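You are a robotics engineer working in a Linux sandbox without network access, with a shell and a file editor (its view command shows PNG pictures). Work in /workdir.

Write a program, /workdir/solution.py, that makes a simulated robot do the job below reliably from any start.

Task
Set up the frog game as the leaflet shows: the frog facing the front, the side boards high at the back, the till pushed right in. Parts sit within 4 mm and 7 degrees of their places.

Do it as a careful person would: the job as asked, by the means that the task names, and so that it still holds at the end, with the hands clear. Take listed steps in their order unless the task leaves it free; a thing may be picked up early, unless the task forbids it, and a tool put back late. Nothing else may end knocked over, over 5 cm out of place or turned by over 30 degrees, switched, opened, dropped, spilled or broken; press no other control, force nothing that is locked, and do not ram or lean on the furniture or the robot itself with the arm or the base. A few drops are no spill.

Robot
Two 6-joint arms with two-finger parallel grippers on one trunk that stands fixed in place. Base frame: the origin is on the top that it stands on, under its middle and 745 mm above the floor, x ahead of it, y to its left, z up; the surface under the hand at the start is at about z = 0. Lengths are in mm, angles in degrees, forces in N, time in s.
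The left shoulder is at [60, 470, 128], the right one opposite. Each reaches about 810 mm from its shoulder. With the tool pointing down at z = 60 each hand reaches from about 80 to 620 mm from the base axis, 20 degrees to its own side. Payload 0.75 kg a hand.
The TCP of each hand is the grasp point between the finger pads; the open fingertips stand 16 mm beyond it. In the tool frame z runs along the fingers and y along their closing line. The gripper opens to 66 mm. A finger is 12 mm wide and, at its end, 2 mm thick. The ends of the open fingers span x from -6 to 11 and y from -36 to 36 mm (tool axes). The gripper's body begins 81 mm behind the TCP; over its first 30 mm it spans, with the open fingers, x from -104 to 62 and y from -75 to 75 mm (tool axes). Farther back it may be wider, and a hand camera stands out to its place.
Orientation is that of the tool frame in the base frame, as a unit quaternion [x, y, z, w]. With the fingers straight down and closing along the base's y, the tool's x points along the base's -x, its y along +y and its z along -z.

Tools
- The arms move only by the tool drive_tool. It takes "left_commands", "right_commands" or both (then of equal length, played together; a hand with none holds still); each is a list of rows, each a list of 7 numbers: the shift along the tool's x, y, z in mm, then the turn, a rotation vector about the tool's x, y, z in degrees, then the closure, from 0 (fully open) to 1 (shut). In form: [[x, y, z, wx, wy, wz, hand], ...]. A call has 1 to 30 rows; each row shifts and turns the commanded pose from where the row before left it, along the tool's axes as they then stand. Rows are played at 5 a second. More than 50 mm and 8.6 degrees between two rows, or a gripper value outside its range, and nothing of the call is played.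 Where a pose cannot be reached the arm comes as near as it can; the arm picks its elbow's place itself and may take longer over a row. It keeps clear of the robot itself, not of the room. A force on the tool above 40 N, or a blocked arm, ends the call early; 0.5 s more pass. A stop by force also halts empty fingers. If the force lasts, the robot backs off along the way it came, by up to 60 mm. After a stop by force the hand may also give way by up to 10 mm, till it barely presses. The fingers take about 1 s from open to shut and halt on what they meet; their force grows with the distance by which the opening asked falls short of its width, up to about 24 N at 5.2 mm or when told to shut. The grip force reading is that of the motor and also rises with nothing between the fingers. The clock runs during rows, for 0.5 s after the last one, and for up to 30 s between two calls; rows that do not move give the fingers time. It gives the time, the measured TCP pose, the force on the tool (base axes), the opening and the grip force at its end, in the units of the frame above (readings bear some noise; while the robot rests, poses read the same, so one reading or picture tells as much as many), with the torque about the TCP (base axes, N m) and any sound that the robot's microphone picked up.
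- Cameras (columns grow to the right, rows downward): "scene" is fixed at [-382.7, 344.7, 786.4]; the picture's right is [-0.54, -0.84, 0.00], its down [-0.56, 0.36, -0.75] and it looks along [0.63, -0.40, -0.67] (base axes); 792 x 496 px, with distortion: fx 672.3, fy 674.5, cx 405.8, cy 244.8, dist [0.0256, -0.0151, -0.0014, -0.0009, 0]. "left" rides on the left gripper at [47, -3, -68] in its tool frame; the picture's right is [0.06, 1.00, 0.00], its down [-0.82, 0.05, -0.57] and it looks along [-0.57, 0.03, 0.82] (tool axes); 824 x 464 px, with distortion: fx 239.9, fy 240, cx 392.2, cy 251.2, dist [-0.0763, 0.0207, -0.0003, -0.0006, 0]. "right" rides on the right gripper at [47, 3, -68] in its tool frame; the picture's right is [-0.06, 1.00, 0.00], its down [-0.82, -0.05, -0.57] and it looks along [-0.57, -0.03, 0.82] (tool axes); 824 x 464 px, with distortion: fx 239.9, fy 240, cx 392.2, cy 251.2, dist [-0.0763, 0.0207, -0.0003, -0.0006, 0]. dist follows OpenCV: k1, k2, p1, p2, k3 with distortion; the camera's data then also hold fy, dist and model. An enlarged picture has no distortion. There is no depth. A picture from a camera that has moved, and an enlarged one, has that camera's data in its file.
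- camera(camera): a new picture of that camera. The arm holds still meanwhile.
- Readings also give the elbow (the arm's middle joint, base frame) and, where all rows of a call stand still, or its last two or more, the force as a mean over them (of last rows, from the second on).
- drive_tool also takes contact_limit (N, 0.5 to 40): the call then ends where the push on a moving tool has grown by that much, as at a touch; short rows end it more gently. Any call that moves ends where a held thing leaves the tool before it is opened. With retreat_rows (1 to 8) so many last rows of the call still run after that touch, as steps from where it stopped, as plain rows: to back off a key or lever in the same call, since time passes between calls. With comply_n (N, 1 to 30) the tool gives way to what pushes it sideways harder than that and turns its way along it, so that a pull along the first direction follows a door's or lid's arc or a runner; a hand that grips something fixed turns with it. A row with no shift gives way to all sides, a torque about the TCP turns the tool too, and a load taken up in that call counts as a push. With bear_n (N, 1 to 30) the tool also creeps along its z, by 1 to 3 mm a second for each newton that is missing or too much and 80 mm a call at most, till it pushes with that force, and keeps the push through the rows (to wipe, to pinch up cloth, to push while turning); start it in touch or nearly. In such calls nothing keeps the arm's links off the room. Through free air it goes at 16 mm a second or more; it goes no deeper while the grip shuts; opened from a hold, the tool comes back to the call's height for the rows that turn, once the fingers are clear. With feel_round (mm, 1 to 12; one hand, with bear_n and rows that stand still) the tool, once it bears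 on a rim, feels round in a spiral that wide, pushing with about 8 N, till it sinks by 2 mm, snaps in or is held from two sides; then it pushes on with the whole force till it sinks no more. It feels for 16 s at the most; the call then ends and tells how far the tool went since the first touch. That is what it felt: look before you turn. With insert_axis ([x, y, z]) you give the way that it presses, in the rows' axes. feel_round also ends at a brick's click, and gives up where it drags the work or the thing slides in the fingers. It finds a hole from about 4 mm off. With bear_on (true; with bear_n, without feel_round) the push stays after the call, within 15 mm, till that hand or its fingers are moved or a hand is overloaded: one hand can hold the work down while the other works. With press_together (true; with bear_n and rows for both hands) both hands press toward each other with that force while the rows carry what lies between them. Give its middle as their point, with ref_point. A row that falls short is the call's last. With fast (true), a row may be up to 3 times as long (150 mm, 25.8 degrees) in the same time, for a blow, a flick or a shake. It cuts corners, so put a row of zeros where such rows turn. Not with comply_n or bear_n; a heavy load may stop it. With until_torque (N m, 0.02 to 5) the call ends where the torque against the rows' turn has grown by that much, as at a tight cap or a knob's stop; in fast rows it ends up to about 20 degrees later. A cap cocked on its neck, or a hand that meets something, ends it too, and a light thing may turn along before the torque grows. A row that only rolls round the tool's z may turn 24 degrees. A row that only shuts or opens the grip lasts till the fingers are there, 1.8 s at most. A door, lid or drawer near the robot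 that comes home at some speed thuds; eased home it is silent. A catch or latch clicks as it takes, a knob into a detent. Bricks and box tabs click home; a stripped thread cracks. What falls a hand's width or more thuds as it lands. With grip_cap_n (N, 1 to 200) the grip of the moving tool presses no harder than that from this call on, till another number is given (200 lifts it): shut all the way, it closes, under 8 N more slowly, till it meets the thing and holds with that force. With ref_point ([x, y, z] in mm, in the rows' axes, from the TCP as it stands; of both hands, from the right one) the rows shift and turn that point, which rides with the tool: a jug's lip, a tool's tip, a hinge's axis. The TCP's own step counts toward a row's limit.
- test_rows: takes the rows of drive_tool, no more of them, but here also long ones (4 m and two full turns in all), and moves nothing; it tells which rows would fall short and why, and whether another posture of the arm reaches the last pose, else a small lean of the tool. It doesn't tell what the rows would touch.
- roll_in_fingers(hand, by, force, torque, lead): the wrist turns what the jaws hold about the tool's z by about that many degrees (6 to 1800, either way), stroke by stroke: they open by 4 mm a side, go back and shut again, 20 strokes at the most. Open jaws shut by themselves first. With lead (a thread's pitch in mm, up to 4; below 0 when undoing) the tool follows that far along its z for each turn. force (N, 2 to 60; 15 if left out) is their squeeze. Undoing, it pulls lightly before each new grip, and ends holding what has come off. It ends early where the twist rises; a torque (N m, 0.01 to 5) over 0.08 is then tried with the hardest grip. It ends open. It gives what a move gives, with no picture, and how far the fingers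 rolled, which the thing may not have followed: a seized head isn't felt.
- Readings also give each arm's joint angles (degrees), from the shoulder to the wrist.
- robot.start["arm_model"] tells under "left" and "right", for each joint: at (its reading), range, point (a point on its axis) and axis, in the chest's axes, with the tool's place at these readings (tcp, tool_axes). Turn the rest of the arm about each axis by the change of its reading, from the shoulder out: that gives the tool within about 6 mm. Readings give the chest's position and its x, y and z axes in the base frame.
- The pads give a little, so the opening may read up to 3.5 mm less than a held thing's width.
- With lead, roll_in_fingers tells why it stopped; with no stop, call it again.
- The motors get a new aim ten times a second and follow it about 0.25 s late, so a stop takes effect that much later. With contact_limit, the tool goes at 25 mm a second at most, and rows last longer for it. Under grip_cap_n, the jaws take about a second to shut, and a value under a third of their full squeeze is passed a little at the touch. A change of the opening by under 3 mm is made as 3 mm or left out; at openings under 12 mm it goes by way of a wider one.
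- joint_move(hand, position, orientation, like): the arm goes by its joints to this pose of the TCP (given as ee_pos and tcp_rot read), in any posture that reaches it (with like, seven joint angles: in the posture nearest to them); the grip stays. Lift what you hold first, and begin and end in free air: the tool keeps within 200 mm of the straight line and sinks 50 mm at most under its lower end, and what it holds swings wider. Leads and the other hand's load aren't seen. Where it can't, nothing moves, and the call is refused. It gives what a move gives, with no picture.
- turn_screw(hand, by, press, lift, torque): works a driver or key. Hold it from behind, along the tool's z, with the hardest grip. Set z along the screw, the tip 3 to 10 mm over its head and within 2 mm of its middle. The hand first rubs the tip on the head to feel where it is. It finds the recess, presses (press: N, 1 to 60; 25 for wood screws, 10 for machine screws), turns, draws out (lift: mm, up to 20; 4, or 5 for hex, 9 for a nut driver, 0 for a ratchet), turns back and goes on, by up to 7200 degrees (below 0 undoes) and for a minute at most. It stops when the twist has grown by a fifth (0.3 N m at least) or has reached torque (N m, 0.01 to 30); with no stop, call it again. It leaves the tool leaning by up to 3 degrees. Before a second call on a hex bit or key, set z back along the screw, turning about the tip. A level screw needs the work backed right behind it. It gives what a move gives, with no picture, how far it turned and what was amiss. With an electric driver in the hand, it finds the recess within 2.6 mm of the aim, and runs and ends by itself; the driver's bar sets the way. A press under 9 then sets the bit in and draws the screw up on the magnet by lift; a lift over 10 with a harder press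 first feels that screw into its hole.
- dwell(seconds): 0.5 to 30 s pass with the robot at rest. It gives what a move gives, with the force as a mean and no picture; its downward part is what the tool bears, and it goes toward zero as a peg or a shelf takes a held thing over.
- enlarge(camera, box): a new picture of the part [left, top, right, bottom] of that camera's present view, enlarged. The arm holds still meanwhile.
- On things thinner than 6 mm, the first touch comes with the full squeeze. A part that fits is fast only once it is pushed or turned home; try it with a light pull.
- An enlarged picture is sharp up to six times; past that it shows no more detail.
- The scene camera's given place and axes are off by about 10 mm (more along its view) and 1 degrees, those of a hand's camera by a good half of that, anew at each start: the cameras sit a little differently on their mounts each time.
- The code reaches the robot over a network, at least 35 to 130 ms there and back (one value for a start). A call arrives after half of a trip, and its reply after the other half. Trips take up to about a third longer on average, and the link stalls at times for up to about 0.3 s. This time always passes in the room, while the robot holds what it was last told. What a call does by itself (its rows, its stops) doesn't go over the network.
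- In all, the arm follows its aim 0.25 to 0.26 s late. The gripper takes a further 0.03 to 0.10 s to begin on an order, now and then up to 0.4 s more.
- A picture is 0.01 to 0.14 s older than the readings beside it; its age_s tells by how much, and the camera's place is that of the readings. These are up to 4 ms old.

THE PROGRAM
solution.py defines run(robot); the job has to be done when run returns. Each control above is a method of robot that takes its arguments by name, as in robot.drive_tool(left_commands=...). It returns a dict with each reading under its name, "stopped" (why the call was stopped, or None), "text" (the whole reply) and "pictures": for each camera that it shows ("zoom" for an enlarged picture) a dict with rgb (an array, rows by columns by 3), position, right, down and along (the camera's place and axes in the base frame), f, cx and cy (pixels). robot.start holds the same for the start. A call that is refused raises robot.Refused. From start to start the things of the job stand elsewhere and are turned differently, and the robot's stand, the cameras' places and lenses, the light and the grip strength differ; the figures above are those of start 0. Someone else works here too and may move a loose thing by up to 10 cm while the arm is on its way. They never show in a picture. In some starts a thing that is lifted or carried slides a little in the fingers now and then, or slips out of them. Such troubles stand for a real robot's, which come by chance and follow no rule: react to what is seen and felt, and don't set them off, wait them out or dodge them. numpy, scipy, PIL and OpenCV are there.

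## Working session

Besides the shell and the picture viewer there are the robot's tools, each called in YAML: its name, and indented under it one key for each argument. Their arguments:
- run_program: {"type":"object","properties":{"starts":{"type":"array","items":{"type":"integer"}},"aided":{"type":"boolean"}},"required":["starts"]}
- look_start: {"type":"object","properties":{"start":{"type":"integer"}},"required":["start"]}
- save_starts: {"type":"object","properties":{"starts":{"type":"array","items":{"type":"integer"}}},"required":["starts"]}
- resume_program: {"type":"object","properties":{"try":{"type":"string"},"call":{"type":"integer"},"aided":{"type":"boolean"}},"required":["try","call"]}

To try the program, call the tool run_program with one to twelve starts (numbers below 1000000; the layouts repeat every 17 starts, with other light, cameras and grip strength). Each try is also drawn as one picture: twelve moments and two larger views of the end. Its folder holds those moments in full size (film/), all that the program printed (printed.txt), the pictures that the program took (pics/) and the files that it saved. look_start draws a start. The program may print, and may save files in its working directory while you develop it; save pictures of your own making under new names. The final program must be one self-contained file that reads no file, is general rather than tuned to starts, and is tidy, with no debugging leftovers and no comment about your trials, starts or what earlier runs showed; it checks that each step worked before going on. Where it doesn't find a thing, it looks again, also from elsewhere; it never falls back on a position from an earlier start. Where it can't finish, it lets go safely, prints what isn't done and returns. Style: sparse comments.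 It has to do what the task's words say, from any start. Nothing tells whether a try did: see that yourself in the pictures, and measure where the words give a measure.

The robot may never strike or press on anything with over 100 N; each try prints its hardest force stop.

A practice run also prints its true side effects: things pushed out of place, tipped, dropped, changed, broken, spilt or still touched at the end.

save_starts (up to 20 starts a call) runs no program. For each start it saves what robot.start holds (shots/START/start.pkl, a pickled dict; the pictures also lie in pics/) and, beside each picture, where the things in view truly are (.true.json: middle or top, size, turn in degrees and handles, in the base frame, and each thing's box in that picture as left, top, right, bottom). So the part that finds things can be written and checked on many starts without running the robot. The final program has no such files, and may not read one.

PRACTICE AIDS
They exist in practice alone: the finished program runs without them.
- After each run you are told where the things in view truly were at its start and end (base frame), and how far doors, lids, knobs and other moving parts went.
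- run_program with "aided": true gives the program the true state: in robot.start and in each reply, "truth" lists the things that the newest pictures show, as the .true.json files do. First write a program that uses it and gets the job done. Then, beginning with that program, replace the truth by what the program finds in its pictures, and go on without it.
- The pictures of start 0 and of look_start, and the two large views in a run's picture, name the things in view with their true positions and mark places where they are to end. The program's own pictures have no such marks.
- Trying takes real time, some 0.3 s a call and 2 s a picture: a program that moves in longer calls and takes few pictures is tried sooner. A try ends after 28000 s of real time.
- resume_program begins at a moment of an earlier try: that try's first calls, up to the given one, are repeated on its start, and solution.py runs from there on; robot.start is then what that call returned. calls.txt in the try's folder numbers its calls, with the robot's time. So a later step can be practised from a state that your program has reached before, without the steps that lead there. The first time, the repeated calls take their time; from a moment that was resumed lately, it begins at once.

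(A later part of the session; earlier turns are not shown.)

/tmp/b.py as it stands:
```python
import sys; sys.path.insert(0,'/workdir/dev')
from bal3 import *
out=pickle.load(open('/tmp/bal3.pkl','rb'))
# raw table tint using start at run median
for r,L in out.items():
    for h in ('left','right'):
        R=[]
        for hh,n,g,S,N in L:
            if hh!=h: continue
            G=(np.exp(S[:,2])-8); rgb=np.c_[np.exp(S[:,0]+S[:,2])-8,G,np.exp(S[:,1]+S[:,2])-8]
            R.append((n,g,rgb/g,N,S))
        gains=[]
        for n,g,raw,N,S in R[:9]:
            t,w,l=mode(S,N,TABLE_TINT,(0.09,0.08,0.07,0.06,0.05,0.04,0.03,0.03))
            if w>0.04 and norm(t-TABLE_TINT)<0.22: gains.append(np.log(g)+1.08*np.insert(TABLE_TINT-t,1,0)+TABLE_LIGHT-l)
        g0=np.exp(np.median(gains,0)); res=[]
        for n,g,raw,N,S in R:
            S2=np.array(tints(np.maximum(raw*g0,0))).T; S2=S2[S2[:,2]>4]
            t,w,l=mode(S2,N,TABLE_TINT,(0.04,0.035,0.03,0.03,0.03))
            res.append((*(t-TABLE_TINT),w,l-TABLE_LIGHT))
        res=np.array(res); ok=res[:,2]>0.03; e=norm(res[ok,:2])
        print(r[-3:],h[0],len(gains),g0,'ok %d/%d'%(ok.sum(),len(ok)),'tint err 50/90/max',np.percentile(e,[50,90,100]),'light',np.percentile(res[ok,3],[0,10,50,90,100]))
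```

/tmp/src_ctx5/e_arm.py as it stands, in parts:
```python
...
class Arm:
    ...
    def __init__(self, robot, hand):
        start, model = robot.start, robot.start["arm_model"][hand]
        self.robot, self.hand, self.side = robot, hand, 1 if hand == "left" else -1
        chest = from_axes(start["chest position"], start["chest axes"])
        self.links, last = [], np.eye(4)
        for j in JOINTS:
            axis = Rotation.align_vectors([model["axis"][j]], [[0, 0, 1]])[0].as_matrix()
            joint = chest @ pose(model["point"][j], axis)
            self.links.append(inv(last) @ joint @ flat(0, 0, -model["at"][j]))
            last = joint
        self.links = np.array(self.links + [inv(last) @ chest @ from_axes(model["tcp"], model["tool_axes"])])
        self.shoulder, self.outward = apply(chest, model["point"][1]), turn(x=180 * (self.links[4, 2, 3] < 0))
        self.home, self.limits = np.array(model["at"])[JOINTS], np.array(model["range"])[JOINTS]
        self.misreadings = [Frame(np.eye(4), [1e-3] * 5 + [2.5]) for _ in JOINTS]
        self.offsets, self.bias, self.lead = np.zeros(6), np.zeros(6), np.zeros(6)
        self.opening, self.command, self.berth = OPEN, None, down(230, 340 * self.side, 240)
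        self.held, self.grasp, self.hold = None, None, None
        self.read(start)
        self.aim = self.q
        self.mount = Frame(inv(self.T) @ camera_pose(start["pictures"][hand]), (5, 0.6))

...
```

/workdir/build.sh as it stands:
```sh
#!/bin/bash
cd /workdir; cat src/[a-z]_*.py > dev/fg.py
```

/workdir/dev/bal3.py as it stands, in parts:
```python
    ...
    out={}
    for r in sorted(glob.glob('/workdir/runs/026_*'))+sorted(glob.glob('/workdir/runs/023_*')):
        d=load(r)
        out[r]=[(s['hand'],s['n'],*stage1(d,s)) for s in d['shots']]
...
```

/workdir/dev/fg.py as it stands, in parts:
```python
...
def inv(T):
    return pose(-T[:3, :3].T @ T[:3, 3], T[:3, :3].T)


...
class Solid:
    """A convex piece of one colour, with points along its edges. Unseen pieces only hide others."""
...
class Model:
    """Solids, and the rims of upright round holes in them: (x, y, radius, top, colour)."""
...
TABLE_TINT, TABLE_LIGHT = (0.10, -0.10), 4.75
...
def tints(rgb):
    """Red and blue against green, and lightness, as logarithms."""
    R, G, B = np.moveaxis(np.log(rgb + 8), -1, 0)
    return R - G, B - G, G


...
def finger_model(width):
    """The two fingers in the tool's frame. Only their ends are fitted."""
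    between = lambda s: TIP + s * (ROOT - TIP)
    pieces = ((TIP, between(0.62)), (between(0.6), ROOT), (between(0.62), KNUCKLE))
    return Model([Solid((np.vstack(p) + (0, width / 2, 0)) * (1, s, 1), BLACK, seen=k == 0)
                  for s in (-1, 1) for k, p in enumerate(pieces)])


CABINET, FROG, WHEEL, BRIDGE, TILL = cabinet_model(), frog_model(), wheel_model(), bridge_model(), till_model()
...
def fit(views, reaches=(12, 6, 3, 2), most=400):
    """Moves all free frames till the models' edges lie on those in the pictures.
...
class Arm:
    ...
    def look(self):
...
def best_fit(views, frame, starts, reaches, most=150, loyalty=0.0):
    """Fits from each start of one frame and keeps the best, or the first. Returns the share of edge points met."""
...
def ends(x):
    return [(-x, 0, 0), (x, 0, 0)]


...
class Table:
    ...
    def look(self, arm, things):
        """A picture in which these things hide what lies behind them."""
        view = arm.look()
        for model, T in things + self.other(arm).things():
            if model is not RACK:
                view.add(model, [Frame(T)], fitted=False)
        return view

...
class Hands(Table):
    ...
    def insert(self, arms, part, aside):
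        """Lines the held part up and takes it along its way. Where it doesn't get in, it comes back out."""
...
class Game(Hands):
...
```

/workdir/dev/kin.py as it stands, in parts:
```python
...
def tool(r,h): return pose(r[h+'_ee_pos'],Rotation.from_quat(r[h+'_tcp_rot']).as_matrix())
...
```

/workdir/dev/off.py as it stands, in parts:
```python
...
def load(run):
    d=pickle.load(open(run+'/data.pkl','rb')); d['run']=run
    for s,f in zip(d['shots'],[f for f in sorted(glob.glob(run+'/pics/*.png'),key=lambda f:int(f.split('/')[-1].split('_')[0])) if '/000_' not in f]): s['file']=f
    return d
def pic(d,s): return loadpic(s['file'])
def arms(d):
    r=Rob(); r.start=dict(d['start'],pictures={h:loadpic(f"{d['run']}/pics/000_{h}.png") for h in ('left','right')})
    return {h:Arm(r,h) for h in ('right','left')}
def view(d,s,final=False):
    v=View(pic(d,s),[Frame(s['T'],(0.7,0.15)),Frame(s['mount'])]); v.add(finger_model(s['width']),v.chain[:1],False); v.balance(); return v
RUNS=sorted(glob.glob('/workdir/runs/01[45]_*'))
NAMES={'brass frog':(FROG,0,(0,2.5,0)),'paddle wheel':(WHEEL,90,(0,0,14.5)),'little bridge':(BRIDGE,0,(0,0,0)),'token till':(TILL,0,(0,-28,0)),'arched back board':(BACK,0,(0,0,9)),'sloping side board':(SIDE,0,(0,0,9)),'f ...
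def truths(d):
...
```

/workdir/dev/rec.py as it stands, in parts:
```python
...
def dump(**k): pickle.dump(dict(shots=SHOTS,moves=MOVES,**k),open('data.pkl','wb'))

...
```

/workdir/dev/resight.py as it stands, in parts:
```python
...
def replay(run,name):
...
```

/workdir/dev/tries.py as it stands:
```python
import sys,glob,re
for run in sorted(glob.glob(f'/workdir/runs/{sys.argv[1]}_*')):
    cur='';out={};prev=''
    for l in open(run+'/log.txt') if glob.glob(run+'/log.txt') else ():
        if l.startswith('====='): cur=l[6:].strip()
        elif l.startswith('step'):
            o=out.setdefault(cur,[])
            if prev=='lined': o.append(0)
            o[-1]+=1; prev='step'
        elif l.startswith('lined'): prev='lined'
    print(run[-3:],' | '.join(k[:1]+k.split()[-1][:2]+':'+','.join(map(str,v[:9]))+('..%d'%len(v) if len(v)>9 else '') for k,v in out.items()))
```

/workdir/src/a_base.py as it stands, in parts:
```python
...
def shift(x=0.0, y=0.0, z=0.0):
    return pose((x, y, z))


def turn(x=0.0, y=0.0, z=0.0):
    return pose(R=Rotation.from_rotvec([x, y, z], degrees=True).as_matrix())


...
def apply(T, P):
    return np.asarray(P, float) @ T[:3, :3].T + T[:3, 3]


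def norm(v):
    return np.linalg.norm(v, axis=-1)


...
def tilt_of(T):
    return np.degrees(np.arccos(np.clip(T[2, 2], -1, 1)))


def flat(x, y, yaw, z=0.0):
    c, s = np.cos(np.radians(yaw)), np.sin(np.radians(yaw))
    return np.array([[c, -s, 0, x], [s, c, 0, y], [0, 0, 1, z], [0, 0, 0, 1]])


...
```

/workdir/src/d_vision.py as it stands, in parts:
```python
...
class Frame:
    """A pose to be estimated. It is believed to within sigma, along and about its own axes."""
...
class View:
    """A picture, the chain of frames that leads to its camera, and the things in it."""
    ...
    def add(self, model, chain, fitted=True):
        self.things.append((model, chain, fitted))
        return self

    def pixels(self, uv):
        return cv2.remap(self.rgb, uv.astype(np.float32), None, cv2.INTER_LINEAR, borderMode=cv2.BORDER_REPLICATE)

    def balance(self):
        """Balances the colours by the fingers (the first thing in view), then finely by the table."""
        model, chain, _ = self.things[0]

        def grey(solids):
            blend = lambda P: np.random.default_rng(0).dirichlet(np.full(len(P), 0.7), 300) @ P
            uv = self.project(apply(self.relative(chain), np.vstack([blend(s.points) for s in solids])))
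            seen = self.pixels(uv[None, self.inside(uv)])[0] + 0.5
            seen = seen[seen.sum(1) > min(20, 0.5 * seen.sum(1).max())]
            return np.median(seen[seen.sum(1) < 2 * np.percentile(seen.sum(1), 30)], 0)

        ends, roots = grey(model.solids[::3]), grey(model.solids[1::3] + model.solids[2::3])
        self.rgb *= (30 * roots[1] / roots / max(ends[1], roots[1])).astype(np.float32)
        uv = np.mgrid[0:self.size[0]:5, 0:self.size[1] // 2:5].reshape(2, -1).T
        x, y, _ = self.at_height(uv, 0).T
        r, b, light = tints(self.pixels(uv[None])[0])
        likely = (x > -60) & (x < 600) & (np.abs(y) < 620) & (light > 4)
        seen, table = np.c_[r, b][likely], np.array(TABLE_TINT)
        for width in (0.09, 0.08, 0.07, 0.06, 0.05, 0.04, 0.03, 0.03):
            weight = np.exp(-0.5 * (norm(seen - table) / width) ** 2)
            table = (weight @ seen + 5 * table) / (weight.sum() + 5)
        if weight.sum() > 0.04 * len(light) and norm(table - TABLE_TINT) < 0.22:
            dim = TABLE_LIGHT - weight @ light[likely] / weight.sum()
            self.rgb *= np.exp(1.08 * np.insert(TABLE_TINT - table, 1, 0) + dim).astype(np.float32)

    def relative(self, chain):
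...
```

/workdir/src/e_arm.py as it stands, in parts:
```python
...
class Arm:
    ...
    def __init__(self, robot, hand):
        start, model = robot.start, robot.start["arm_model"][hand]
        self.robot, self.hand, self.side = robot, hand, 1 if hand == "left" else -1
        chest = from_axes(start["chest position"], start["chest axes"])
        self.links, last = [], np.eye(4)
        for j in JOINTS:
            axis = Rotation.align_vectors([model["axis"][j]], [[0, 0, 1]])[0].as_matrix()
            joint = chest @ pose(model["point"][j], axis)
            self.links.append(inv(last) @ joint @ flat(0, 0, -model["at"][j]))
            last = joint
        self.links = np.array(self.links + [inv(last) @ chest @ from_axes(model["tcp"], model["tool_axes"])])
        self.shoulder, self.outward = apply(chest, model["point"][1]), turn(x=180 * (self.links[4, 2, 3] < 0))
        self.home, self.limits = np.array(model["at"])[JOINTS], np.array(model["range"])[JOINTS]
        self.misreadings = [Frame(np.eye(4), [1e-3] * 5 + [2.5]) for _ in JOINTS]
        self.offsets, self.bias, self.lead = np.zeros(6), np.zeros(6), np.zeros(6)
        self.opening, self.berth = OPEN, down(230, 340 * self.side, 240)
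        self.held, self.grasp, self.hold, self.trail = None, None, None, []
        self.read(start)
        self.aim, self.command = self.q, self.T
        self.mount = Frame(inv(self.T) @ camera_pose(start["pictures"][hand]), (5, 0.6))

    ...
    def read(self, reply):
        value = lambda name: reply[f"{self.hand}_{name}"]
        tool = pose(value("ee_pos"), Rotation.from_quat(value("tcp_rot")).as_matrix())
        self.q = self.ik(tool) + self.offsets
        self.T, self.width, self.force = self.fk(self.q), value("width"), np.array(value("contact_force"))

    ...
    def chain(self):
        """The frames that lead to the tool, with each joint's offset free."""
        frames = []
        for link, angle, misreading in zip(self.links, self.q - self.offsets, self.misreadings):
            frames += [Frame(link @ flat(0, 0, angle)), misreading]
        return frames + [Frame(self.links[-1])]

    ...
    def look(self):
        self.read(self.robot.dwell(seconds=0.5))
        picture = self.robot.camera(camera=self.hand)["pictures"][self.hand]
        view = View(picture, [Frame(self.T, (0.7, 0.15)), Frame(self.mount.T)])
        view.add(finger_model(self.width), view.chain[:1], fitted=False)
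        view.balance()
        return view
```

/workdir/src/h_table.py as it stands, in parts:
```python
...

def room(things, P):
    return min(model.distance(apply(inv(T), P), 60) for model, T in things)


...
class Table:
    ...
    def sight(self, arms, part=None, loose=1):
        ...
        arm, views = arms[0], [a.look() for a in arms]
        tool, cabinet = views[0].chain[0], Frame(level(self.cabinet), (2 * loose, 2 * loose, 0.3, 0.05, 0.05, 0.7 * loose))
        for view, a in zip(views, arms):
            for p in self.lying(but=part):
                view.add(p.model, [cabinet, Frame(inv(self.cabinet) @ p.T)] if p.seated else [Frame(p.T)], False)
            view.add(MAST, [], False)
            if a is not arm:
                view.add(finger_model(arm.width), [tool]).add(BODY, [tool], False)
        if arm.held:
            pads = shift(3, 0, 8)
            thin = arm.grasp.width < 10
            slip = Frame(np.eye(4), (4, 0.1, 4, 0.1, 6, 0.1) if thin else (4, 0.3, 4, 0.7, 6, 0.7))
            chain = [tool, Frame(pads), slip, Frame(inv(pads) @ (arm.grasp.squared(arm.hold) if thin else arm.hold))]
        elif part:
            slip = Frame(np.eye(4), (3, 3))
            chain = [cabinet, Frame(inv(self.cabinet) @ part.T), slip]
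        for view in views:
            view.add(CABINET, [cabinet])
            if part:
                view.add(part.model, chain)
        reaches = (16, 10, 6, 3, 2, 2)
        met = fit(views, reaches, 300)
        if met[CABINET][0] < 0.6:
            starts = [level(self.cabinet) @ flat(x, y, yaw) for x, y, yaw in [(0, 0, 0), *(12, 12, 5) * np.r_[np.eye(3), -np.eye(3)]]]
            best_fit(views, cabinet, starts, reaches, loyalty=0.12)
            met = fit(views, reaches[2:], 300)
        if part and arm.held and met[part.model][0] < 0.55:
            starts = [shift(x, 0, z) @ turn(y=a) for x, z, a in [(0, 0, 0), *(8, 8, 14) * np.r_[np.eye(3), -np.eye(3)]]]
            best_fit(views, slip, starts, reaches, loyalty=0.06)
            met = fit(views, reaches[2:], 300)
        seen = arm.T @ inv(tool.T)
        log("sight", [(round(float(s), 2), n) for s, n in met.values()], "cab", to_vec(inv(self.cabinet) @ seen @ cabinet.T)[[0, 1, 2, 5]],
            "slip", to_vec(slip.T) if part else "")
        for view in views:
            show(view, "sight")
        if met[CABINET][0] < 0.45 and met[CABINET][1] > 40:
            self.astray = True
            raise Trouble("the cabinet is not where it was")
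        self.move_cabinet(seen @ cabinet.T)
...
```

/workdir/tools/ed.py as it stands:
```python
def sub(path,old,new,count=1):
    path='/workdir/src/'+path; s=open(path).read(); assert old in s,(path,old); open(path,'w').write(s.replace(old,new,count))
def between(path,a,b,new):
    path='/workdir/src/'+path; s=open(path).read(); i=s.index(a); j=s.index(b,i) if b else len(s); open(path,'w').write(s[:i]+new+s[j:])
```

```bash
cd /workdir/dev; cat resight.py; cat tt.py | head -40
```

```text
"""replays the sights of one part's insertion: python resight.py 'right side board' runs..."""
import re
from off import *
nums=lambda l:np.array([float(x) for x in re.findall(r'-?\d+\.\d*(?:e-?\d+)?',l)])
def replay(run,name):
    d=load(run); shots={s['n']:s for s in d['shots']}
    r=Rob(); r.start=dict(d['start'],pictures={h:loadpic(f"{run}/pics/000_{h}.png") for h in ('left','right')})
    g=Game(r); k=[p.name for p in g.parts].index(name); part=g.parts[k]; A={'left':g.left,'right':g.right}
    cur='';pair=[];out=[];arm=None;fresh=True
    for l in open(run+'/log.txt'):
        if l.startswith('====='): cur=l[6:].strip()
        if cur!=name: continue
        if l.startswith('plan'):
            v=nums(l); arm=A[l.split('[')[0].split()[-1]]; G=pose(v[1:4],(turn(y=180)@turn(*v[4:7]))[:3,:3]); arm.grasp=Grasp(G,float(l.split()[-1]),26,0); arm.hold=inv(G); arm.held=part; g.other(arm).held=None; fresh=True
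        elif l.startswith('   [') and 'sight' in l: pair=(pair+[int(l.split()[1])])[-2:]
        elif l.startswith(('lined','step')):
            S=[shots[n] for n in pair]
            for s in S:
                a=A[s['hand']]; a.T,a.width=s['T'],s['width']; a.look=lambda s=s: view(d,s)
            if fresh:
                c=[t for s in S for t in s['truth'] if 'cabinet' in t['name']][0]; c1=[t for t in d['shots'][-1]['truth']+d['shots'][-2]['truth'] if 'cabinet' in t['name']][0]
                g.cabinet=flat(*(d['C'][:2,3]-c1['centre'][:2]+c['centre'][:2]),c['yaw'])
                for p in g.parts[:k]: p.T,p.seated,p.lost=g.cabinet@p.seat,True,False
                part.seat=min(part.seats,key=lambda s:norm(to_vec(inv(g.cabinet@s)@arm.T@arm.hold)[3:]))
            try:
                for _ in range(1+fresh): g.sight([arm,g.other(arm)],part)
            except Trouble as t: out.append((l[:4],None,None)); continue
            fresh=False; out.append((l[:4],g.off_course(part),nums(l.split(']')[0]),to_vec(arm.hold@arm.grasp.T)))
    return out
if __name__=='__main__':
    for run in sys.argv[2:]:
        R=[r for r in replay('/workdir/runs/'+run,sys.argv[1]) if r[1] is not None]
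        f=lambda r:f'{r[1][1,1]:.1f}({r[2][4]:.1f})'
        top=[r for r in R if r[0]=='step' and 28.5<r[1][1,2]<34]; ins=[r for r in R if r[0]=='step' and r[1][1,2]<26.5]
        print(run[-3:],'roll/yaw',np.mean([r[3][[1,3,5]] for r in R],0),'stuck',*map(f,top[:7]),'| in',*map(f,ins[:7]),flush=True)
import sys,re
from off import *
run='/workdir/runs/'+sys.argv[1]; name=sys.argv[2]; a,b=int(sys.argv[3]),int(sys.argv[4])
d=pickle.load(open(run+'/data.pkl','rb'))
L=open(run+'/log.txt').read().split('\n'); notes={}; n=0
for l in L:
    if l.startswith('   ['): n=int(l.split()[1])
    elif l.startswith(('lined','step','sits','TROUBLE','pushed')): notes[n]=notes.get(n,'')+re.sub(' +',' ',l)[:75]
for s in d['shots']:
    if a<=s['n']<=b and s['n'] in notes:
        c=[t for t in s['truth'] if 'cabinet' in t['name']]
        if not c: continue
        c=c[0]; C=flat(*c['centre'][:2],c['yaw'])
        ts=[t for t in s['truth'] if name in t['name']]
        if len(sys.argv)>5: ts=sorted(ts,key=lambda t:abs(apply(inv(C),t['centre'])[0]-float(sys.argv[5])))[:1]
        for t in ts: print(s['n'],apply(inv(C),t['centre']).round(1),wrap(t['yaw']-c['yaw']),t['tilt'],t['foot_top_z'],notes[s['n']])
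```

```bash
cd /workdir/dev; sed -i "s#sorted(glob.glob('/workdir/runs/026_\*'))+sorted(glob.glob('/workdir/runs/023_\*'))#sorted(glob.glob('/workdir/runs/01[45]_*'))+sorted(glob.glob('/workdir/runs/02[0124]_*'))#; s#        d=load(r)#        d=load(r)\n        if len(d['shots'])<12 or 'mount' not in d['shots'][0]: continue#" bal3.py; python bal3.py; python /tmp/b.py | awk '{print}' | cut -c1-130 | awk -F'[][]' '{split($4,a," "); split($3,b,"[ /]"); if (a[3]>0.03 || b[3]<0.93*b[4]) print; n++} END{print n}'
```

```text
516 r 9 [1.34 1.65 1.96] ok 106/106 tint err 50/90/max [0.01 0.02 0.04] light [-0.23 -0.06  0.04  0.13  0.24]
502 l 9 [1.25 1.35 1.5 ] ok 110/110 tint err 50/90/max [0.01 0.04 0.04] light [-0.18 -0.08  0.01  0.12  0.21]
503 r 9 [1.28 1.29 1.28] ok 162/164 tint err 50/90/max [0.02 0.02 0.12] light [-0.16 -0.05  0.06  0.14  0.35]
504 l 9 [1.28 1.36 1.51] ok 82/82 tint err 50/90/max [0.02 0.04 0.04] light [-0.17 -0.08  0.05  0.14  0.23]
507 r 9 [1.75 1.7  1.63] ok 112/114 tint err 50/90/max [0.01 0.02 0.04] light [-0.22 -0.05  0.07  0.16  0.21]
48Traceback (most recent call last):
  File "/workdir/dev/bal3.py", line 27, in <module>
    d=load(r)
  File "/workdir/dev/off.py", line 6, in load
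    d=pickle.load(open(run+'/data.pkl','rb')); d['run']=run
                  ~~~~^^^^^^^^^^^^^^^^^^^^^^
FileNotFoundError: [Errno 2] No such file or directory: '/workdir/runs/021_start0/data.pkl'
```

```bash
cd /workdir/dev; sed -i "s#        d=load(r)#        if not glob.glob(r+'/data.pkl'): continue\n        d=load(r)#" bal3.py; python bal3.py; python /tmp/b.py | cut -c1-130 | awk -F'[][]' '{split($4,a," "); split($3,b,"[ /]"); if (a[3]>0.03 || b[3]<0.93*b[4]) print; n++} END{print n}'
```

```text
72
```

```bash
cd /workdir; cat > /tmp/e.py <<'EOF'
from ed import *
sub('d_vision.py','''    def balance(self):
        """Balances the colours by the fingers (the first thing in view), then finely by the table."""''','''    def gains(self):
        """Factors that balance the colours: roughly by the fingers (the first thing in view), then by the table."""''')
sub('d_vision.py','''        self.rgb *= (30 * roots[1] / roots / max(ends[1], roots[1])).astype(np.float32)
''','''        gains = 30 * roots[1] / roots / max(ends[1], roots[1])
''')
sub('d_vision.py','tints(self.pixels(uv[None])[0])','tints(gains * self.pixels(uv[None])[0])')
sub('d_vision.py','''            self.rgb *= np.exp(1.08 * np.insert(TABLE_TINT - table, 1, 0) + dim).astype(np.float32)
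''','''            gains *= np.exp(1.08 * np.insert(TABLE_TINT - table, 1, 0) + dim)
        return gains
''')
sub('e_arm.py','''        view.balance()
''','''        if len(self.gains) < 10:
            self.gains.append(view.gains())
        view.rgb *= np.median(self.gains, 0)
''')
sub('e_arm.py','''self.held, self.grasp, self.hold, self.trail = None, None, None, []
''','''self.held, self.grasp, self.hold = None, None, None
        self.trail, self.gains = [], []
''')
EOF
PYTHONPATH=tools python /tmp/e.py; ./build.sh; cd dev; python - <<'EOF'
s=open('off.py').read()
s=s.replace("""def view(d,s,final=False):
    v=View(pic(d,s),[Frame(s['T'],(0.7,0.15)),Frame(s['mount'])]); v.add(finger_model(s['width']),v.chain[:1],False); v.balance(); return v""",
"""OLD=[False]
def rawview(d,s):
    v=View(pic(d,s),[Frame(s['T'],(0.7,0.15)),Frame(s['mount'])]); return v.add(finger_model(s['width']),v.chain[:1],False)
def view(d,s,final=False):
    v=rawview(d,s); k='gain'+s['hand']
    if k not in d: d[k]=np.median([rawview(d,x).gains() for x in [x for x in d['shots'] if x['hand']==s['hand']][:10]],0)
    v.rgb*=v.gains() if OLD[0] else d[k]; return v""")
open('off.py','w').write(s)
EOF
cat > cmpbal.py <<'EOF'
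from resight import *
import off
for run,name in [a.split(':') for a in sys.argv[1:]]:
    for old in (True,False):
        off.OLD[0]=old; M=[]
        fg.log=lambda *a: M.append([x[0] for x in a[1]][:2]) if a[0]=='sight' else 0
        replay('/workdir/runs/026_start'+run,name); M=np.array(M)
        print(run,name,'old' if old else 'new',len(M),'mean',M.mean(0),'min',M.min(0),flush=True)
EOF
python cmpbal.py "529:left bridge" 515:till 516:till 532:till "517:left bridge" "516:frog" "516:paddle wheel" "520:back board" "520:right bridge"
```

```text
529 left bridge old 11 mean [0.91 0.55] min [0.89 0.48]
529 left bridge new 11 mean [0.91 0.51] min [0.88 0.37]
515 till old 30 mean [0.67 0.68] min [0.49 0.45]
515 till new 30 mean [0.66 0.67] min [0.48 0.48]
516 till old 6 mean [0.81 0.83] min [0.76 0.71]
516 till new 6 mean [0.81 0.81] min [0.76 0.69]
532 till old 31 mean [0.72 0.63] min [0.62 0.4 ]
532 till new 31 mean [0.71 0.64] min [0.64 0.43]
517 left bridge old 6 mean [0.81 0.47] min [0.78 0.39]
517 left bridge new 6 mean [0.79 0.47] min [0.76 0.4 ]
516 frog old 4 mean [0.83 0.81] min [0.81 0.8 ]
516 frog new 4 mean [0.83 0.88] min [0.81 0.86]
516 paddle wheel old 5 mean [0.9  0.76] min [0.89 0.74]
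516 paddle wheel new 5 mean [0.92 0.79] min [0.91 0.77]
520 back board old 6 mean [0.87 0.92] min [0.83 0.91]
520 back board new 6 mean [0.88 0.93] min [0.85 0.9 ]
520 right bridge old 4 mean [0.95 0.53] min [0.93 0.48]
520 right bridge new 4 mean [0.95 0.54] min [0.93 0.51]
```

```bash
cd /workdir/dev; python tt.py 026_start529 bridge 170 300 -85; cat > /tmp/c.py <<'EOF'
import sys; sys.path.insert(0,'/workdir/dev')
from off import *
d=load('/workdir/runs/026_start517')
for s in d['shots']:
    if 190<s['n']<210: print(s['n'],s['hand'],[(t['centre'],t['tilt'],t['yaw']) for t in s['truth'] if 'bridge' in t['name']], s['T'][:3,3], 180-tilt_of(s['T']))
EOF
python /tmp/c.py; cd ..; python - <<'EOF'
import cv2,numpy as np
def crop(f,b,s): 
    im=cv2.imread(f)[b[1]:b[3],b[0]:b[2]]; return cv2.resize(im,None,fx=s,fy=s,interpolation=cv2.INTER_CUBIC)
EOF
```

```text
171 [322.4 -46.5  19. ] -11.0 0 [0.0, 39.0] sits paddle wheel [-0.1 -0.1 0.25 -0.1 -0.07 0.91]
194 [-83.8 -58.9  98. ] 0.0 1 [78.0, 118.0] lined up [-0.33 -1.05 -0.21 -0.86 -0.65 7.62] (0, 0)
200 [-86.3 -60.2  94. ] 0.0 7 [71.0, 118.0] TROUBLE the left bridge is not where it should be
234 [-84.1 -59.9  99. ] 0.0 0 [80.0, 118.0] lined up [0.68 0.31 1.05 0.22 0.25 8.39] (0, 0)
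239 [-85.3 -60.5  96. ] 0.0 7 [72.0, 120.0] lined up [-0.61 0.84 0.85 -0.63 0.8 2.48] (0, 0)
244 [-87.2 -59.9  86. ] 0.0 8 [62.0, 110.0] step [ 1.05 0.65 4.53 0.65 0.66 -2.31] [ -0.9 -10.6 2. ]
249 [-85.  -59.6  83. ] 0.0 1 [63.0, 103.0] TROUBLE the left bridge is not where it should be
281 [-81.9 -59.6  99. ] 0.0 7 [76.0, 123.0] lined up [ 0.07 0.15 -2.84 -0.45 0. 4.92] (0, 0)
286 [-84.7 -58.6 100. ] 0.0 0 [81.0, 120.0] lined up [ 0.43 -0.27 1.94 0.43 -0.59 1.65] (0, 0)
291 [-85.  -59.6  88. ] 0.0 1 [69.0, 108.0] step [ 0.63 -0.06 1.95 0.63 -0.24 2.22] [ 2.3 13.1 1. ]
296 [-85.  -59.6  81. ] 0.0 0 [62.0, 101.0] step [ 0.67 -0.19 -0.07 0.67 -0.18 -0.02] [ -2.1 -12.1 3.6]
192 right [([324.0, -339.0, 19.0], 0, -102.0), ([310.0, -451.0, 19.0], 0, -77.0)] [ 326.19 -338.53  100.36] 10.257550558896128
196 right [([324.0, -339.0, 19.0], 0, -102.0), ([310.0, -451.0, 19.0], 0, -77.0)] [ 326.73 -340.82   69.19] 10.105452652315506
204 right [([172.0, 72.0, 122.0], 12, -83.0), ([310.0, -451.0, 19.0], 0, -77.0)] [180.11  69.91 143.67] 10.223518817629724
206 left [([172.0, 72.0, 122.0], 12, -83.0), ([310.0, -451.0, 19.0], 0, -77.0)] [317.63 138.14 196.51] 49.58440200906102
```

```bash
cd /workdir; python - <<'EOF'
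import cv2,numpy as np,glob
R='runs/026_start529/'
def two(n,b,s):
    raw=cv2.imread(glob.glob(R+f'pics/{n}_*.png')[0]) if glob.glob(R+f'pics/{n}_*.png') else None
    return raw
import pickle
d=pickle.load(open(R+'data.pkl','rb')); fs=[f for f in sorted(glob.glob(R+'pics/*.png'),key=lambda f:int(f.split('/')[-1].split('_')[0])) if '/000_' not in f]
F={s['n']:f for s,f in zip(d['shots'],fs)}
rows=[]
for a,b in ((192,194),(198,200)):
    ims=[]
    for n,bx,s in ((a,(320,110,440,300),3),(b,(320,110,440,205),6)):
        for f in (F[n],R+f'v/{n}_sight.jpg'):
            if s==3 and f==F[n]: continue
            ims.append(cv2.resize(cv2.imread(f)[bx[1]:bx[3],bx[0]:bx[2]],None,fx=s,fy=s,interpolation=cv2.INTER_CUBIC))
    rows.append(np.hstack(ims))
cv2.imwrite('/tmp/a.png',np.vstack(rows))
EOF
```

```text
(no output)
```

View /tmp/a.png

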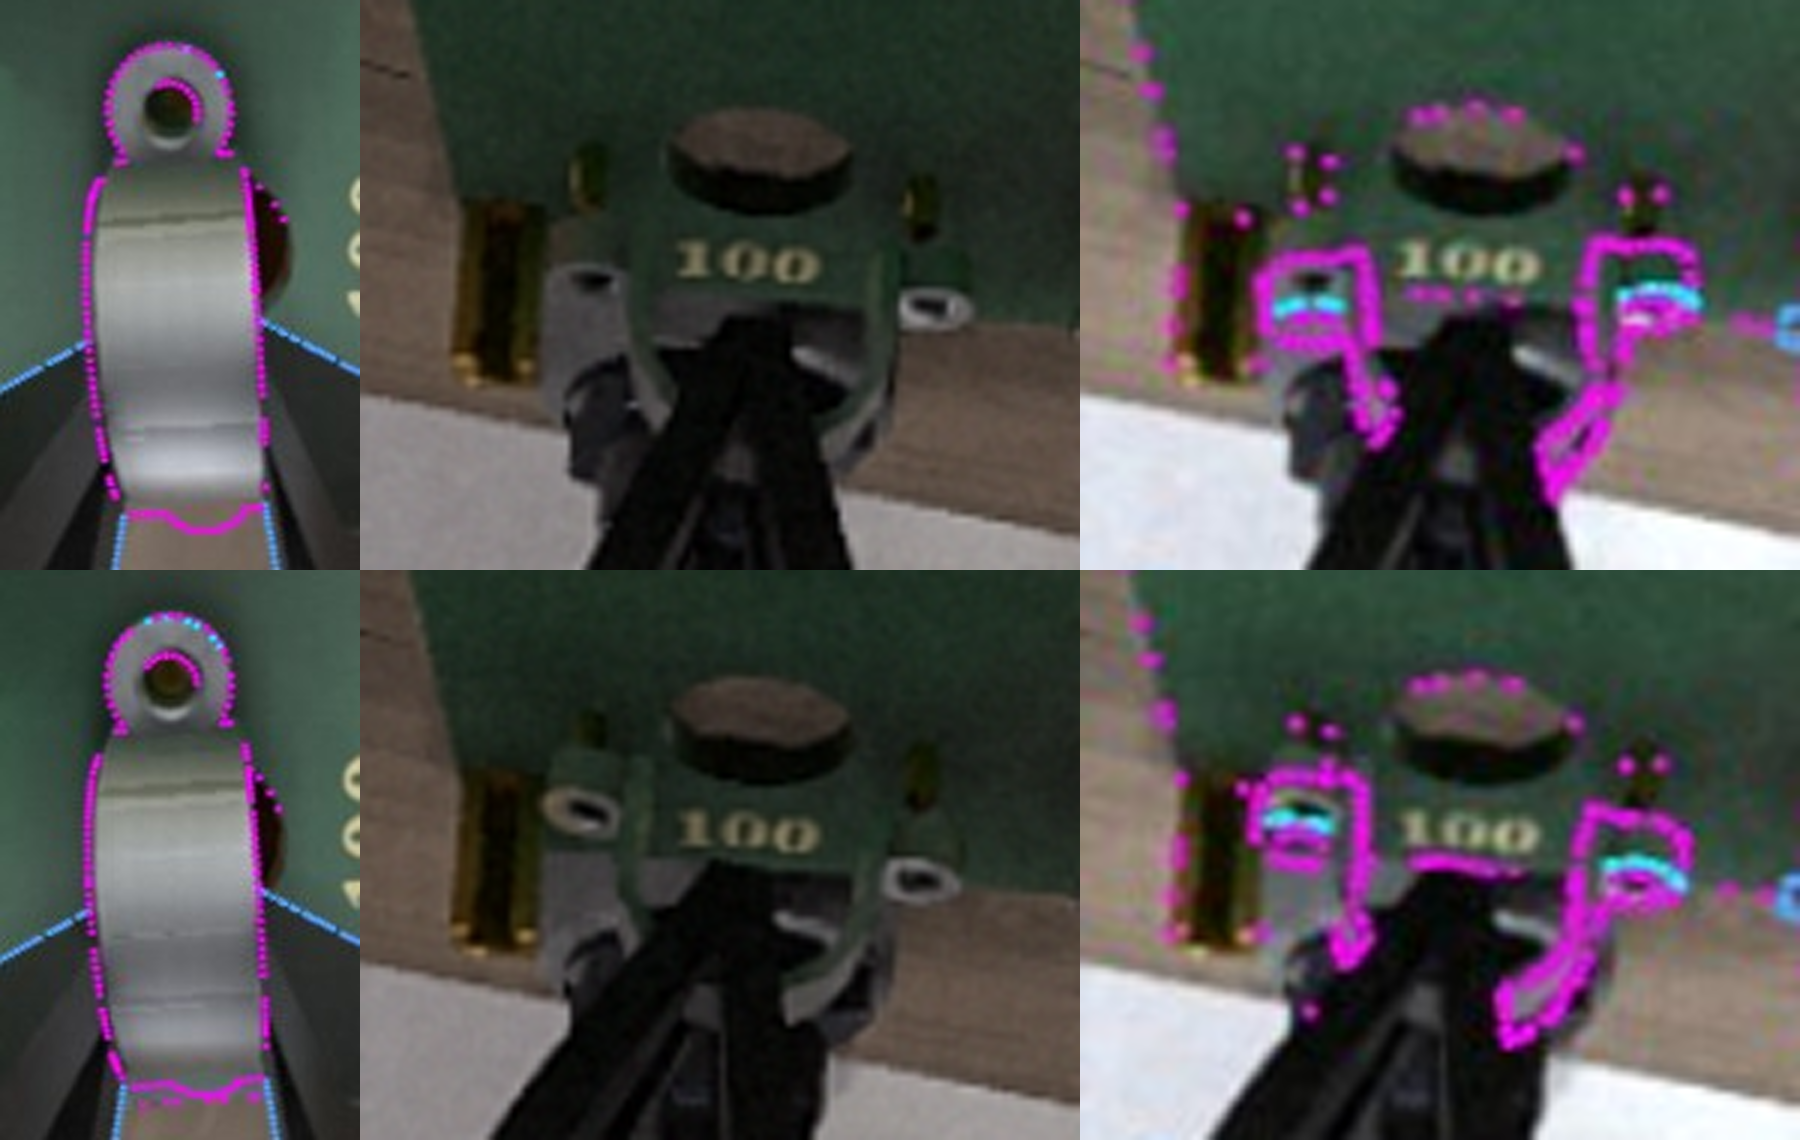

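```bash
cd /workdir/dev; cat > evalbridge.py <<'EOF'
"""replays bridge sights against the truth: python evalbridge.py variant half"""
from resight import *
import resight,off
variant=sys.argv[1]
if 'm' in variant:
    fg.MAST=Model([Solid(s.points,STEEL,seen=False) for s in fg.MAST.solids])
if 'x' in variant: exec(open('/tmp/var.py').read())
runs=sorted(glob.glob('/workdir/runs/026_*'))+sorted(glob.glob('/workdir/runs/024_*'))
E=[]
sight0=Game.sight
for run in runs[int(sys.argv[2])::2]:
    if '024_start516' in run: continue
    for name in ('left bridge','right bridge'):
        rec=[]; M=[0]
        fg.log=lambda *a: M.__setitem__(0,a[1][1][0]) if a[0]=='sight' else 0
        def sight(g,arms,part):
            try: sight0(g,arms,part)
            finally:
                s=arms[0].look.__defaults__[0]; c=[t for t in s['truth'] if 'cabinet' in t['name']]
                b=[t for t in s['truth'] if 'bridge' in t['name']]
                if c and b:
                    C=flat(*c[0]['centre'][:2],c[0]['yaw']); est=inv(g.cabinet)@arms[0].T@arms[0].hold
                    mid=apply(est,(0,0,19.2)); t=min(b,key=lambda t:norm(apply(inv(C),t['centre'])-mid))
                    rec.append((s['n'],*(mid-apply(inv(C),t['centre'])),tilt_of(est)-t['tilt'],M[0]))
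        Game.sight=sight
        replay(run,name)
        rec=np.array(rec); E+=list(rec)
        bad=rec[(np.abs(rec[:,4])>3.5)|(rec[:,5]<0.4)]
        if len(bad): print(run[-12:],name,len(rec),'bad',[(int(b[0]),round(float(b[4])),float(b[5])) for b in bad],flush=True)
E=np.array(E); print(variant,len(E),'mean',E[:,1:].mean(0),'std',E[:,1:].std(0),'tilt>3.5:',(np.abs(E[:,4])>3.5).sum(),'share<.4',(E[:,5]<0.4).sum())
EOF
export OMP_NUM_THREADS=1 OPENBLAS_NUM_THREADS=1; (python evalbridge.py - 0 > /tmp/e0.txt 2>&1; python evalbridge.py m 0 > /tmp/m0.txt 2>&1) & (python evalbridge.py - 1 > /tmp/e1.txt 2>&1;  python evalbridge.py m 1 > /tmp/m1.txt 2>&1); wait; cat /tmp/e0.txt /tmp/e1.txt; echo; cat /tmp/m0.txt /tmp/m1.txt
```

```text
026_start516 left bridge 5 bad [(207, 5, 0.46), (212, 4, 0.44)]
026_start516 right bridge 4 bad [(275, 7, 0.48)]
026_start520 right bridge 4 bad [(240, 4, 0.56)]
024_start530 left bridge 5 bad [(181, 4, 0.55)]
- 97 mean [-0.63  0.12  0.15  0.16  0.58] std [1.06 0.74 0.7  1.35 0.07] tilt>3.5: 5 share<.4 0
026_start517 left bridge 6 bad [(236, 4, 0.49)]
026_start529 left bridge 11 bad [(192, 7, 0.47), (192, 7, 0.46), (232, 4, 0.46), (237, -5, 0.42), (242, -8, 0.37)]
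026_start533 left bridge 4 bad [(206, 6, 0.42), (211, 5, 0.45)]
024_start529 left bridge 5 bad [(182, 4, 0.51), (182, 6, 0.62), (187, -5, 0.47)]
024_start531 right bridge 4 bad [(236, 5, 0.56)]
024_start533 left bridge 5 bad [(193, 4, 0.53)]
- 111 mean [-0.45 -0.04  0.47  0.48  0.56] std [0.94 0.78 1.18 2.05 0.07] tilt>3.5: 13 share<.4 1

026_start516 left bridge 5 bad [(212, 4, 0.47)]
026_start516 right bridge 4 bad [(275, 7, 0.48)]
026_start520 left bridge 4 bad [(199, 4, 0.57), (204, 4, 0.46), (209, 9, 0.37)]
026_start520 right bridge 4 bad [(240, 4, 0.56)]
026_start532 left bridge 5 bad [(207, 6, 0.58)]
024_start530 left bridge 5 bad [(181, 4, 0.55)]
m 97 mean [-0.63  0.13  0.15  0.42  0.57] std [1.16 0.75 0.8  1.77 0.08] tilt>3.5: 8 share<.4 1
026_start517 left bridge 6 bad [(247, 4, 0.59)]
026_start529 left bridge 11 bad [(232, 5, 0.49), (237, -5, 0.44)]
024_start529 left bridge 5 bad [(182, 4, 0.55)]
024_start531 right bridge 4 bad [(236, 5, 0.56)]
024_start533 left bridge 5 bad [(193, 5, 0.52)]
m 111 mean [-0.53 -0.03  0.35  0.43  0.57] std [0.87 0.78 1.28 1.44 0.07] tilt>3.5: 6 share<.4 0
```

```bash
cd /workdir; cp -r src /tmp/src_before; cat > /tmp/e.py <<'EOF'
from ed import *
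sub('h_table.py','''        met = fit(views, reaches, 300)
        if met[CABINET][0] < 0.6:''','''        if arm.held:
            sigma, slip.sigma = slip.sigma, np.minimum(slip.sigma, 0.3)
        met = fit(views, reaches, 300)
        if met[CABINET][0] < 0.6:''')
between('h_table.py','        if part and arm.held and met[part.model][0] < 0.55:','        seen = arm.T @ inv(tool.T)','''        if arm.held:
            slip.sigma = sigma
            met = fit(views, reaches[3:], 300)
            slips = [(0, 0, 0), *(8, 8, 14) * np.r_[np.eye(3), -np.eye(3)]][:7 if met[part.model][0] < 0.55 else 1]
            steady = {f: f.T for v in views for f in v.chain + chain + [cabinet]}
            best_fit(views, slip, [shift(x, 0, z) @ turn(y=a) for x, z, a in slips], reaches)
            slipped = fit(views, reaches[3:], 300)
            if slipped[part.model][0] > met[part.model][0] + LOYAL:
                met = slipped
            else:
                for f, T in steady.items():
                    f.T = T
''')
sub('h_table.py','def room(things, P):','LOYAL = 0.06\n\n\ndef room(things, P):')
EOF
PYTHONPATH=tools python /tmp/e.py; ./build.sh; cd dev; cat > evalparts.py <<'EOF'
"""replays sights against the truth: python evalparts.py tag half names [code]"""
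from resight import *
import resight,off
if len(sys.argv)>4: exec(sys.argv[4],fg.__dict__)
runs=sorted(glob.glob('/workdir/runs/026_*'))+sorted(glob.glob('/workdir/runs/024_*'))
KEY={'frog':'brass frog','paddle wheel':'paddle wheel','till':'token till','back board':'back board'}
sight0=Game.sight; OUT={}
for run in runs[int(sys.argv[2])::2]:
    if '024_start516' in run or '024_start520' in run: continue
    for name in sys.argv[3].split(','):
        rec=[]; M=[0]; key=KEY.get(name,name.split(' ',1)[-1])
        fg.log=lambda *a: M.__setitem__(0,a[1][1][0]) if a[0]=='sight' else 0
        def sight(g,arms,part):
            try: sight0(g,arms,part)
            finally:
                S=[a.look.__defaults__[0] for a in arms]; s=S[0]; tr=S[0]['truth']+S[1]['truth']; c=[t for t in tr if 'cabinet' in t['name']]
                b=[t for t in tr if key in t['name']]
                if c and b:
                    C=flat(*c[0]['centre'][:2],c[0]['yaw']); est=inv(g.cabinet)@arms[0].T@arms[0].hold
                    mid=apply(est,part.model.middle); t=min(b,key=lambda t:norm(apply(inv(C),t['centre'])-mid))
                    rec.append((s['n'],*(mid-apply(inv(C),t['centre'])),0 if 'wheel' in name else tilt_of(est)-t['tilt'],M[0]))
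        Game.sight=sight
        replay(run,name); OUT[run[-12:],name]=np.array(rec)
pickle.dump(OUT,open(f'/tmp/ev_{sys.argv[1]}_{sys.argv[2]}.pkl','wb'))
EOF
cat > evalshow.py <<'EOF'
import sys,pickle,numpy as np; np.set_printoptions(suppress=True,precision=2,linewidth=200)
for tag in sys.argv[1:]:
    O={}
    for h in '01': O.update(pickle.load(open(f'/tmp/ev_{tag}_{h}.pkl','rb')))
    for name in sorted({k[1] for k in O}):
        E=np.vstack([v for k,v in O.items() if k[1]==name and len(v)]); m=np.median(E[:,1:5],0); D=E[:,1:5]-m
        print(f'{tag:6s}{name:17s}',len(E),'med',m,'rms',np.sqrt((D**2).mean(0)),'pos>2.5:',(np.linalg.norm(D[:,:3],axis=1)>2.5).sum(),'tilt>3.5:',(abs(D[:,3])>3.5).sum(),'share %.2f <.4: %d'%(E[:,5].mean(),(E[:,5]<0.4).sum()))
EOF
export OMP_NUM_THREADS=1 OPENBLAS_NUM_THREADS=1; time (for h in 0 1; do python evalparts.py new $h "left bridge,right bridge" & done; wait); python evalshow.py new
```

```text
new   left bridge       111 med [-0.33 -0.17  0.    0.06] rms [0.84 0.78 0.82 1.4 ] pos>2.5: 8 tilt>3.5: 5 share 0.55 <.4: 1
new   right bridge      89 med [-0.29  0.02  0.18  0.08] rms [0.61 0.73 0.42 0.71] pos>2.5: 0 tilt>3.5: 0 share 0.61 <.4: 0
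real	2m44.829s
user	5m16.435s
sys	0m1.064s
```

```bash
cd /workdir/dev; export OMP_NUM_THREADS=1 OPENBLAS_NUM_THREADS=1; P="frog,paddle wheel,back board,right side board,left side board,till"; time (for h in 0 1; do python evalparts.py new2 $h "$P" & done; wait); cat /tmp/src_before/[a-z]_*.py > fg.py;  time (for h in 0 1; do python evalparts.py old2 $h "$P" & done; wait); ../build.sh; python evalshow.py old2 new2 | sort -k2,3 -s
```

```text
Still running in the background as job /tmp/bash_jobs.1000/8abfb83c4ed4 (pid 9108).
```

```bash
cat /tmp/bash_jobs.1000/8abfb83c4ed4/stdout; tail -5 /tmp/bash_jobs.1000/8abfb83c4ed4/stderr
```

```text
old2  back board        256 med [0.44 0.31 0.23 0.03] rms [0.81 0.41 0.4  0.36] pos>2.5: 0 tilt>3.5: 0 share 0.93 <.4: 0
new2  back board        256 med [0.45 0.32 0.23 0.02] rms [0.81 0.41 0.4  0.36] pos>2.5: 0 tilt>3.5: 0 share 0.93 <.4: 0
old2  frog              89 med [ 0.09  0.88 -0.13  0.15] rms [0.46 0.53 0.39 0.71] pos>2.5: 0 tilt>3.5: 0 share 0.78 <.4: 0
new2  frog              89 med [ 0.03  0.89 -0.12  0.21] rms [0.48 0.54 0.37 0.64] pos>2.5: 0 tilt>3.5: 0 share 0.79 <.4: 0
old2  left side board   177 med [-0.15  0.29  0.16  0.13] rms [0.46 0.65 0.49 0.43] pos>2.5: 3 tilt>3.5: 0 share 0.88 <.4: 0
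new2  left side board   177 med [-0.15  0.34  0.22  0.14] rms [0.45 0.65 0.5  0.42] pos>2.5: 3 tilt>3.5: 0 share 0.88 <.4: 0
old2  paddle wheel      113 med [-0.27  0.2  -0.04  0.  ] rms [0.63 0.46 0.45 0.  ] pos>2.5: 0 tilt>3.5: 0 share 0.83 <.4: 0
new2  paddle wheel      113 med [-0.26  0.19 -0.05  0.  ] rms [0.62 0.47 0.47 0.  ] pos>2.5: 0 tilt>3.5: 0 share 0.83 <.4: 0
old2  right side board  233 med [ 0.27 -0.15  0.19  0.02] rms [0.79 0.92 1.01 0.76] pos>2.5: 16 tilt>3.5: 2 share 0.71 <.4: 1
new2  right side board  233 med [ 0.24 -0.09  0.21 -0.01] rms [0.63 0.95 0.85 0.61] pos>2.5: 10 tilt>3.5: 1 share 0.71 <.4: 1
old2  till              368 med [-0.77 -0.33 -0.73  0.12] rms [2.27 0.92 0.81 0.91] pos>2.5: 132 tilt>3.5: 2 share 0.71 <.4: 11
new2  till              368 med [-0.72 -0.28 -0.72  0.1 ] rms [2.28 0.91 0.69 0.74] pos>2.5: 138 tilt>3.5: 1 share 0.72 <.4: 7
sys	0m5.265s

real	6m12.784s
user	11m23.464s
sys	0m5.078s
```

```bash
cd /workdir/dev; python - <<'EOF'
import pickle,numpy as np; np.set_printoptions(suppress=True,precision=1,linewidth=220)
O={}
for h in '01': O.update(pickle.load(open(f'/tmp/ev_new2_{h}.pkl','rb')))
for k,v in sorted(O.items()):
    if k[1]=='till' and len(v): print(k[0],len(v),v[:14,1],'share',(10*v[:14,5]).round().astype(int))
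EOF
python tries.py 026 | cut -c1-200
```

```text
024_start512 21 [0.8 0.8 1.8 1.6 1.4 1.2 1.6 1.6 1.6 2.3 1.2 1.3 2.  2.2] share [8 8 8 9 8 8 8 9 7 8 8 8 9 8]
024_start513 13 [1.2 1.4 1.5 1.3 1.4 1.1 1.3 1.8 1.  1.7 1.6 1.3 1.3] share [8 8 8 8 8 7 8 8 8 8 7 8 8]
024_start514 8 [ 0.4  0.3  0.4  0.4 -0.   0.4 -0.1  0.4] share [7 6 8 7 7 6 8 8]
024_start515 40 [-4.3 -4.4 -2.7 -3.9 -4.5 -2.6 -4.3 -3.1 -3.9 -3.  -4.2 -4.5 -4.  -4.6] share [6 8 7 5 4 7 7 7 5 4 6 7 6 5]
024_start523 20 [-1.4 -1.4 -0.1 -1.  -1.1 -0.6 -0.9 -0.8 -1.1 -0.8 -1.  -0.8 -0.7 -0.3] share [8 8 9 8 7 8 8 8 8 6 8 8 9 7]
024_start529 21 [-1.  -1.  -1.5 -1.2 -1.4 -0.6 -2.  -1.8 -1.2 -1.6 -0.9 -1.6 -1.  -1. ] share [8 8 8 7 8 7 8 8 8 8 6 7 9 8]
024_start530 22 [-0.4 -0.2 -0.1 -0.4  0.1  0.2  0.2 -0.  -0.2  0.1  0.2 -0.3 -0.  -0.5] share [9 8 8 8 8 8 8 8 8 7 9 8 8 8]
024_start531 22 [-0.7  1.   0.6  1.4  1.1  3.   0.3  1.   0.6  0.3  2.1  0.   0.4  0.8] share [8 8 9 8 8 5 8 9 9 7 6 7 7 8]
024_start532 39 [-6.7 -6.6 -6.4 -4.8 -3.7  1.6 -4.9 -3.7 -3.6 -3.2 -3.4 -4.3 -2.  -2.6] share [6 6 6 6 6 5 5 6 6 5 3 7 6 7]
024_start533 14 [ 0.5  0.5  0.8  1.  -0.1  0.7  1.   1.   0.7  0.8  1.1  1.1  0.8  0.2] share [8 8 8 8 7 7 8 8 8 8 8 7 7 8]
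026_start514 7 [-2.  -2.  -1.2  0.7  0.5  0.8 -0.5] share [7 7 7 8 9 8 8]
026_start515 30 [-4.2 -4.  -3.  -3.1 -3.3 -2.9 -3.1 -2.6 -2.5 -2.2 -2.6 -4.3 -2.7 -3.5] share [6 6 7 6 5 8 7 6 6 6 6 7 8 8]
026_start516 6 [ 0.1  0.1 -0.1  0.3  1.   0.2] share [8 8 8 8 7 8]
026_start517 26 [-4.4 -3.  -2.9 -3.4 -2.6 -3.  -3.1 -3.7 -3.6 -3.5 -2.1 -3.4 -2.8 -3.1] share [6 6 6 5 6 6 6 5 6 6 6 6 5 6]
026_start518 7 [1.  0.9 0.2 0.8 0.7 0.6 0.4] share [8 8 9 8 8 8 8]
026_start519 9 [ 0.3  0.2  0.   0.4 -0.3 -0.3  0.4  0.5  0.8] share [8 8 9 8 7 8 8 8 8]
026_start520 6 [-0.8 -0.8  0.3 -0.2  0.6  0.3] share [9 9 9 9 8 8]
026_start521 6 [-1.1 -1.  -1.  -1.1 -0.2  0.9] share [8 8 8 8 7 8]
026_start522 6 [1.9 1.8 2.3 1.8 1.9 0.9] share [8 8 8 8 8 8]
026_start529 6 [-1.1 -1.1 -1.1 -1.3 -1.1 -0.5] share [9 9 8 9 8 8]
026_start532 31 [-5.6 -5.7 -5.2 -5.5 -4.  -5.9 -4.2 -4.5 -5.3 -4.8 -5.1 -4.4  0.1 -4.7] share [6 6 6 7 5 4 5 6 6 6 6 6 6 6]
026_start533 8 [2.2 2.2 2.1 1.1 1.8 1.6 0.8 0.8] share [8 8 8 8 8 8 8 8]
514 ffr:2 | pwh:3 | lbr:2 | rbr:2 | bbo:4 | rbo:4 | lbo:5 | tti:4
515 ffr:2 | pwh:3 | lbr:2 | rbr:2 | bbo:4 | rbo:4 | lbo:4 | tti:3,5,3,2,5
516 ffr:2 | pwh:3 | lbr:3 | rbr:2 | bbo:4 | rbo:4 | lbo:4 | tti:4
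517 ffr:2 | pwh:3 | lbr:2 | rbr:2 | bbo:4 | rbo:4 | lbo:4 | tti:2,2,3,2,6
518 ffr:2 | pwh:3 | lbr:2 | rbr:2 | bbo:5 | rbo:3,4 | lbo:4 | tti:4
519 ffr:2 | pwh:3 | lbr:2 | rbr:2 | bbo:5 | rbo:3,4 | lbo:4 | tti:5
520 ffr:2 | pwh:3 | lbr:2 | rbr:2 | bbo:4 | rbo:3,4,5 | lbo:4 | tti:4
521 ffr:2 | pwh:3 | lbr:2 | rbr:2 | bbo:5 | rbo:4 | lbo:4 | tti:4
522 ffr:2 | pwh:3 | lbr:2 | rbr:2 | bbo:5 | rbo:4 | lbo:4 | tti:4
529 ffr:2 | pwh:3 | lbr:1,2 | rbr:2 | bbo:4 | rbo:3,3,1,1,4 | lbo:4 | tti:4
532 ffr:2 | pwh:3 | lbr:2 | rbr:2 | bbo:4 | rbo:4 | lbo:4 | tti:5,3,2,3,3,4
533 ffr:2 | pwh:3 | lbr:2 | rbr:2 | bbo:4 | rbo:4 | lbo:3,3,3,4 | tti:5
```

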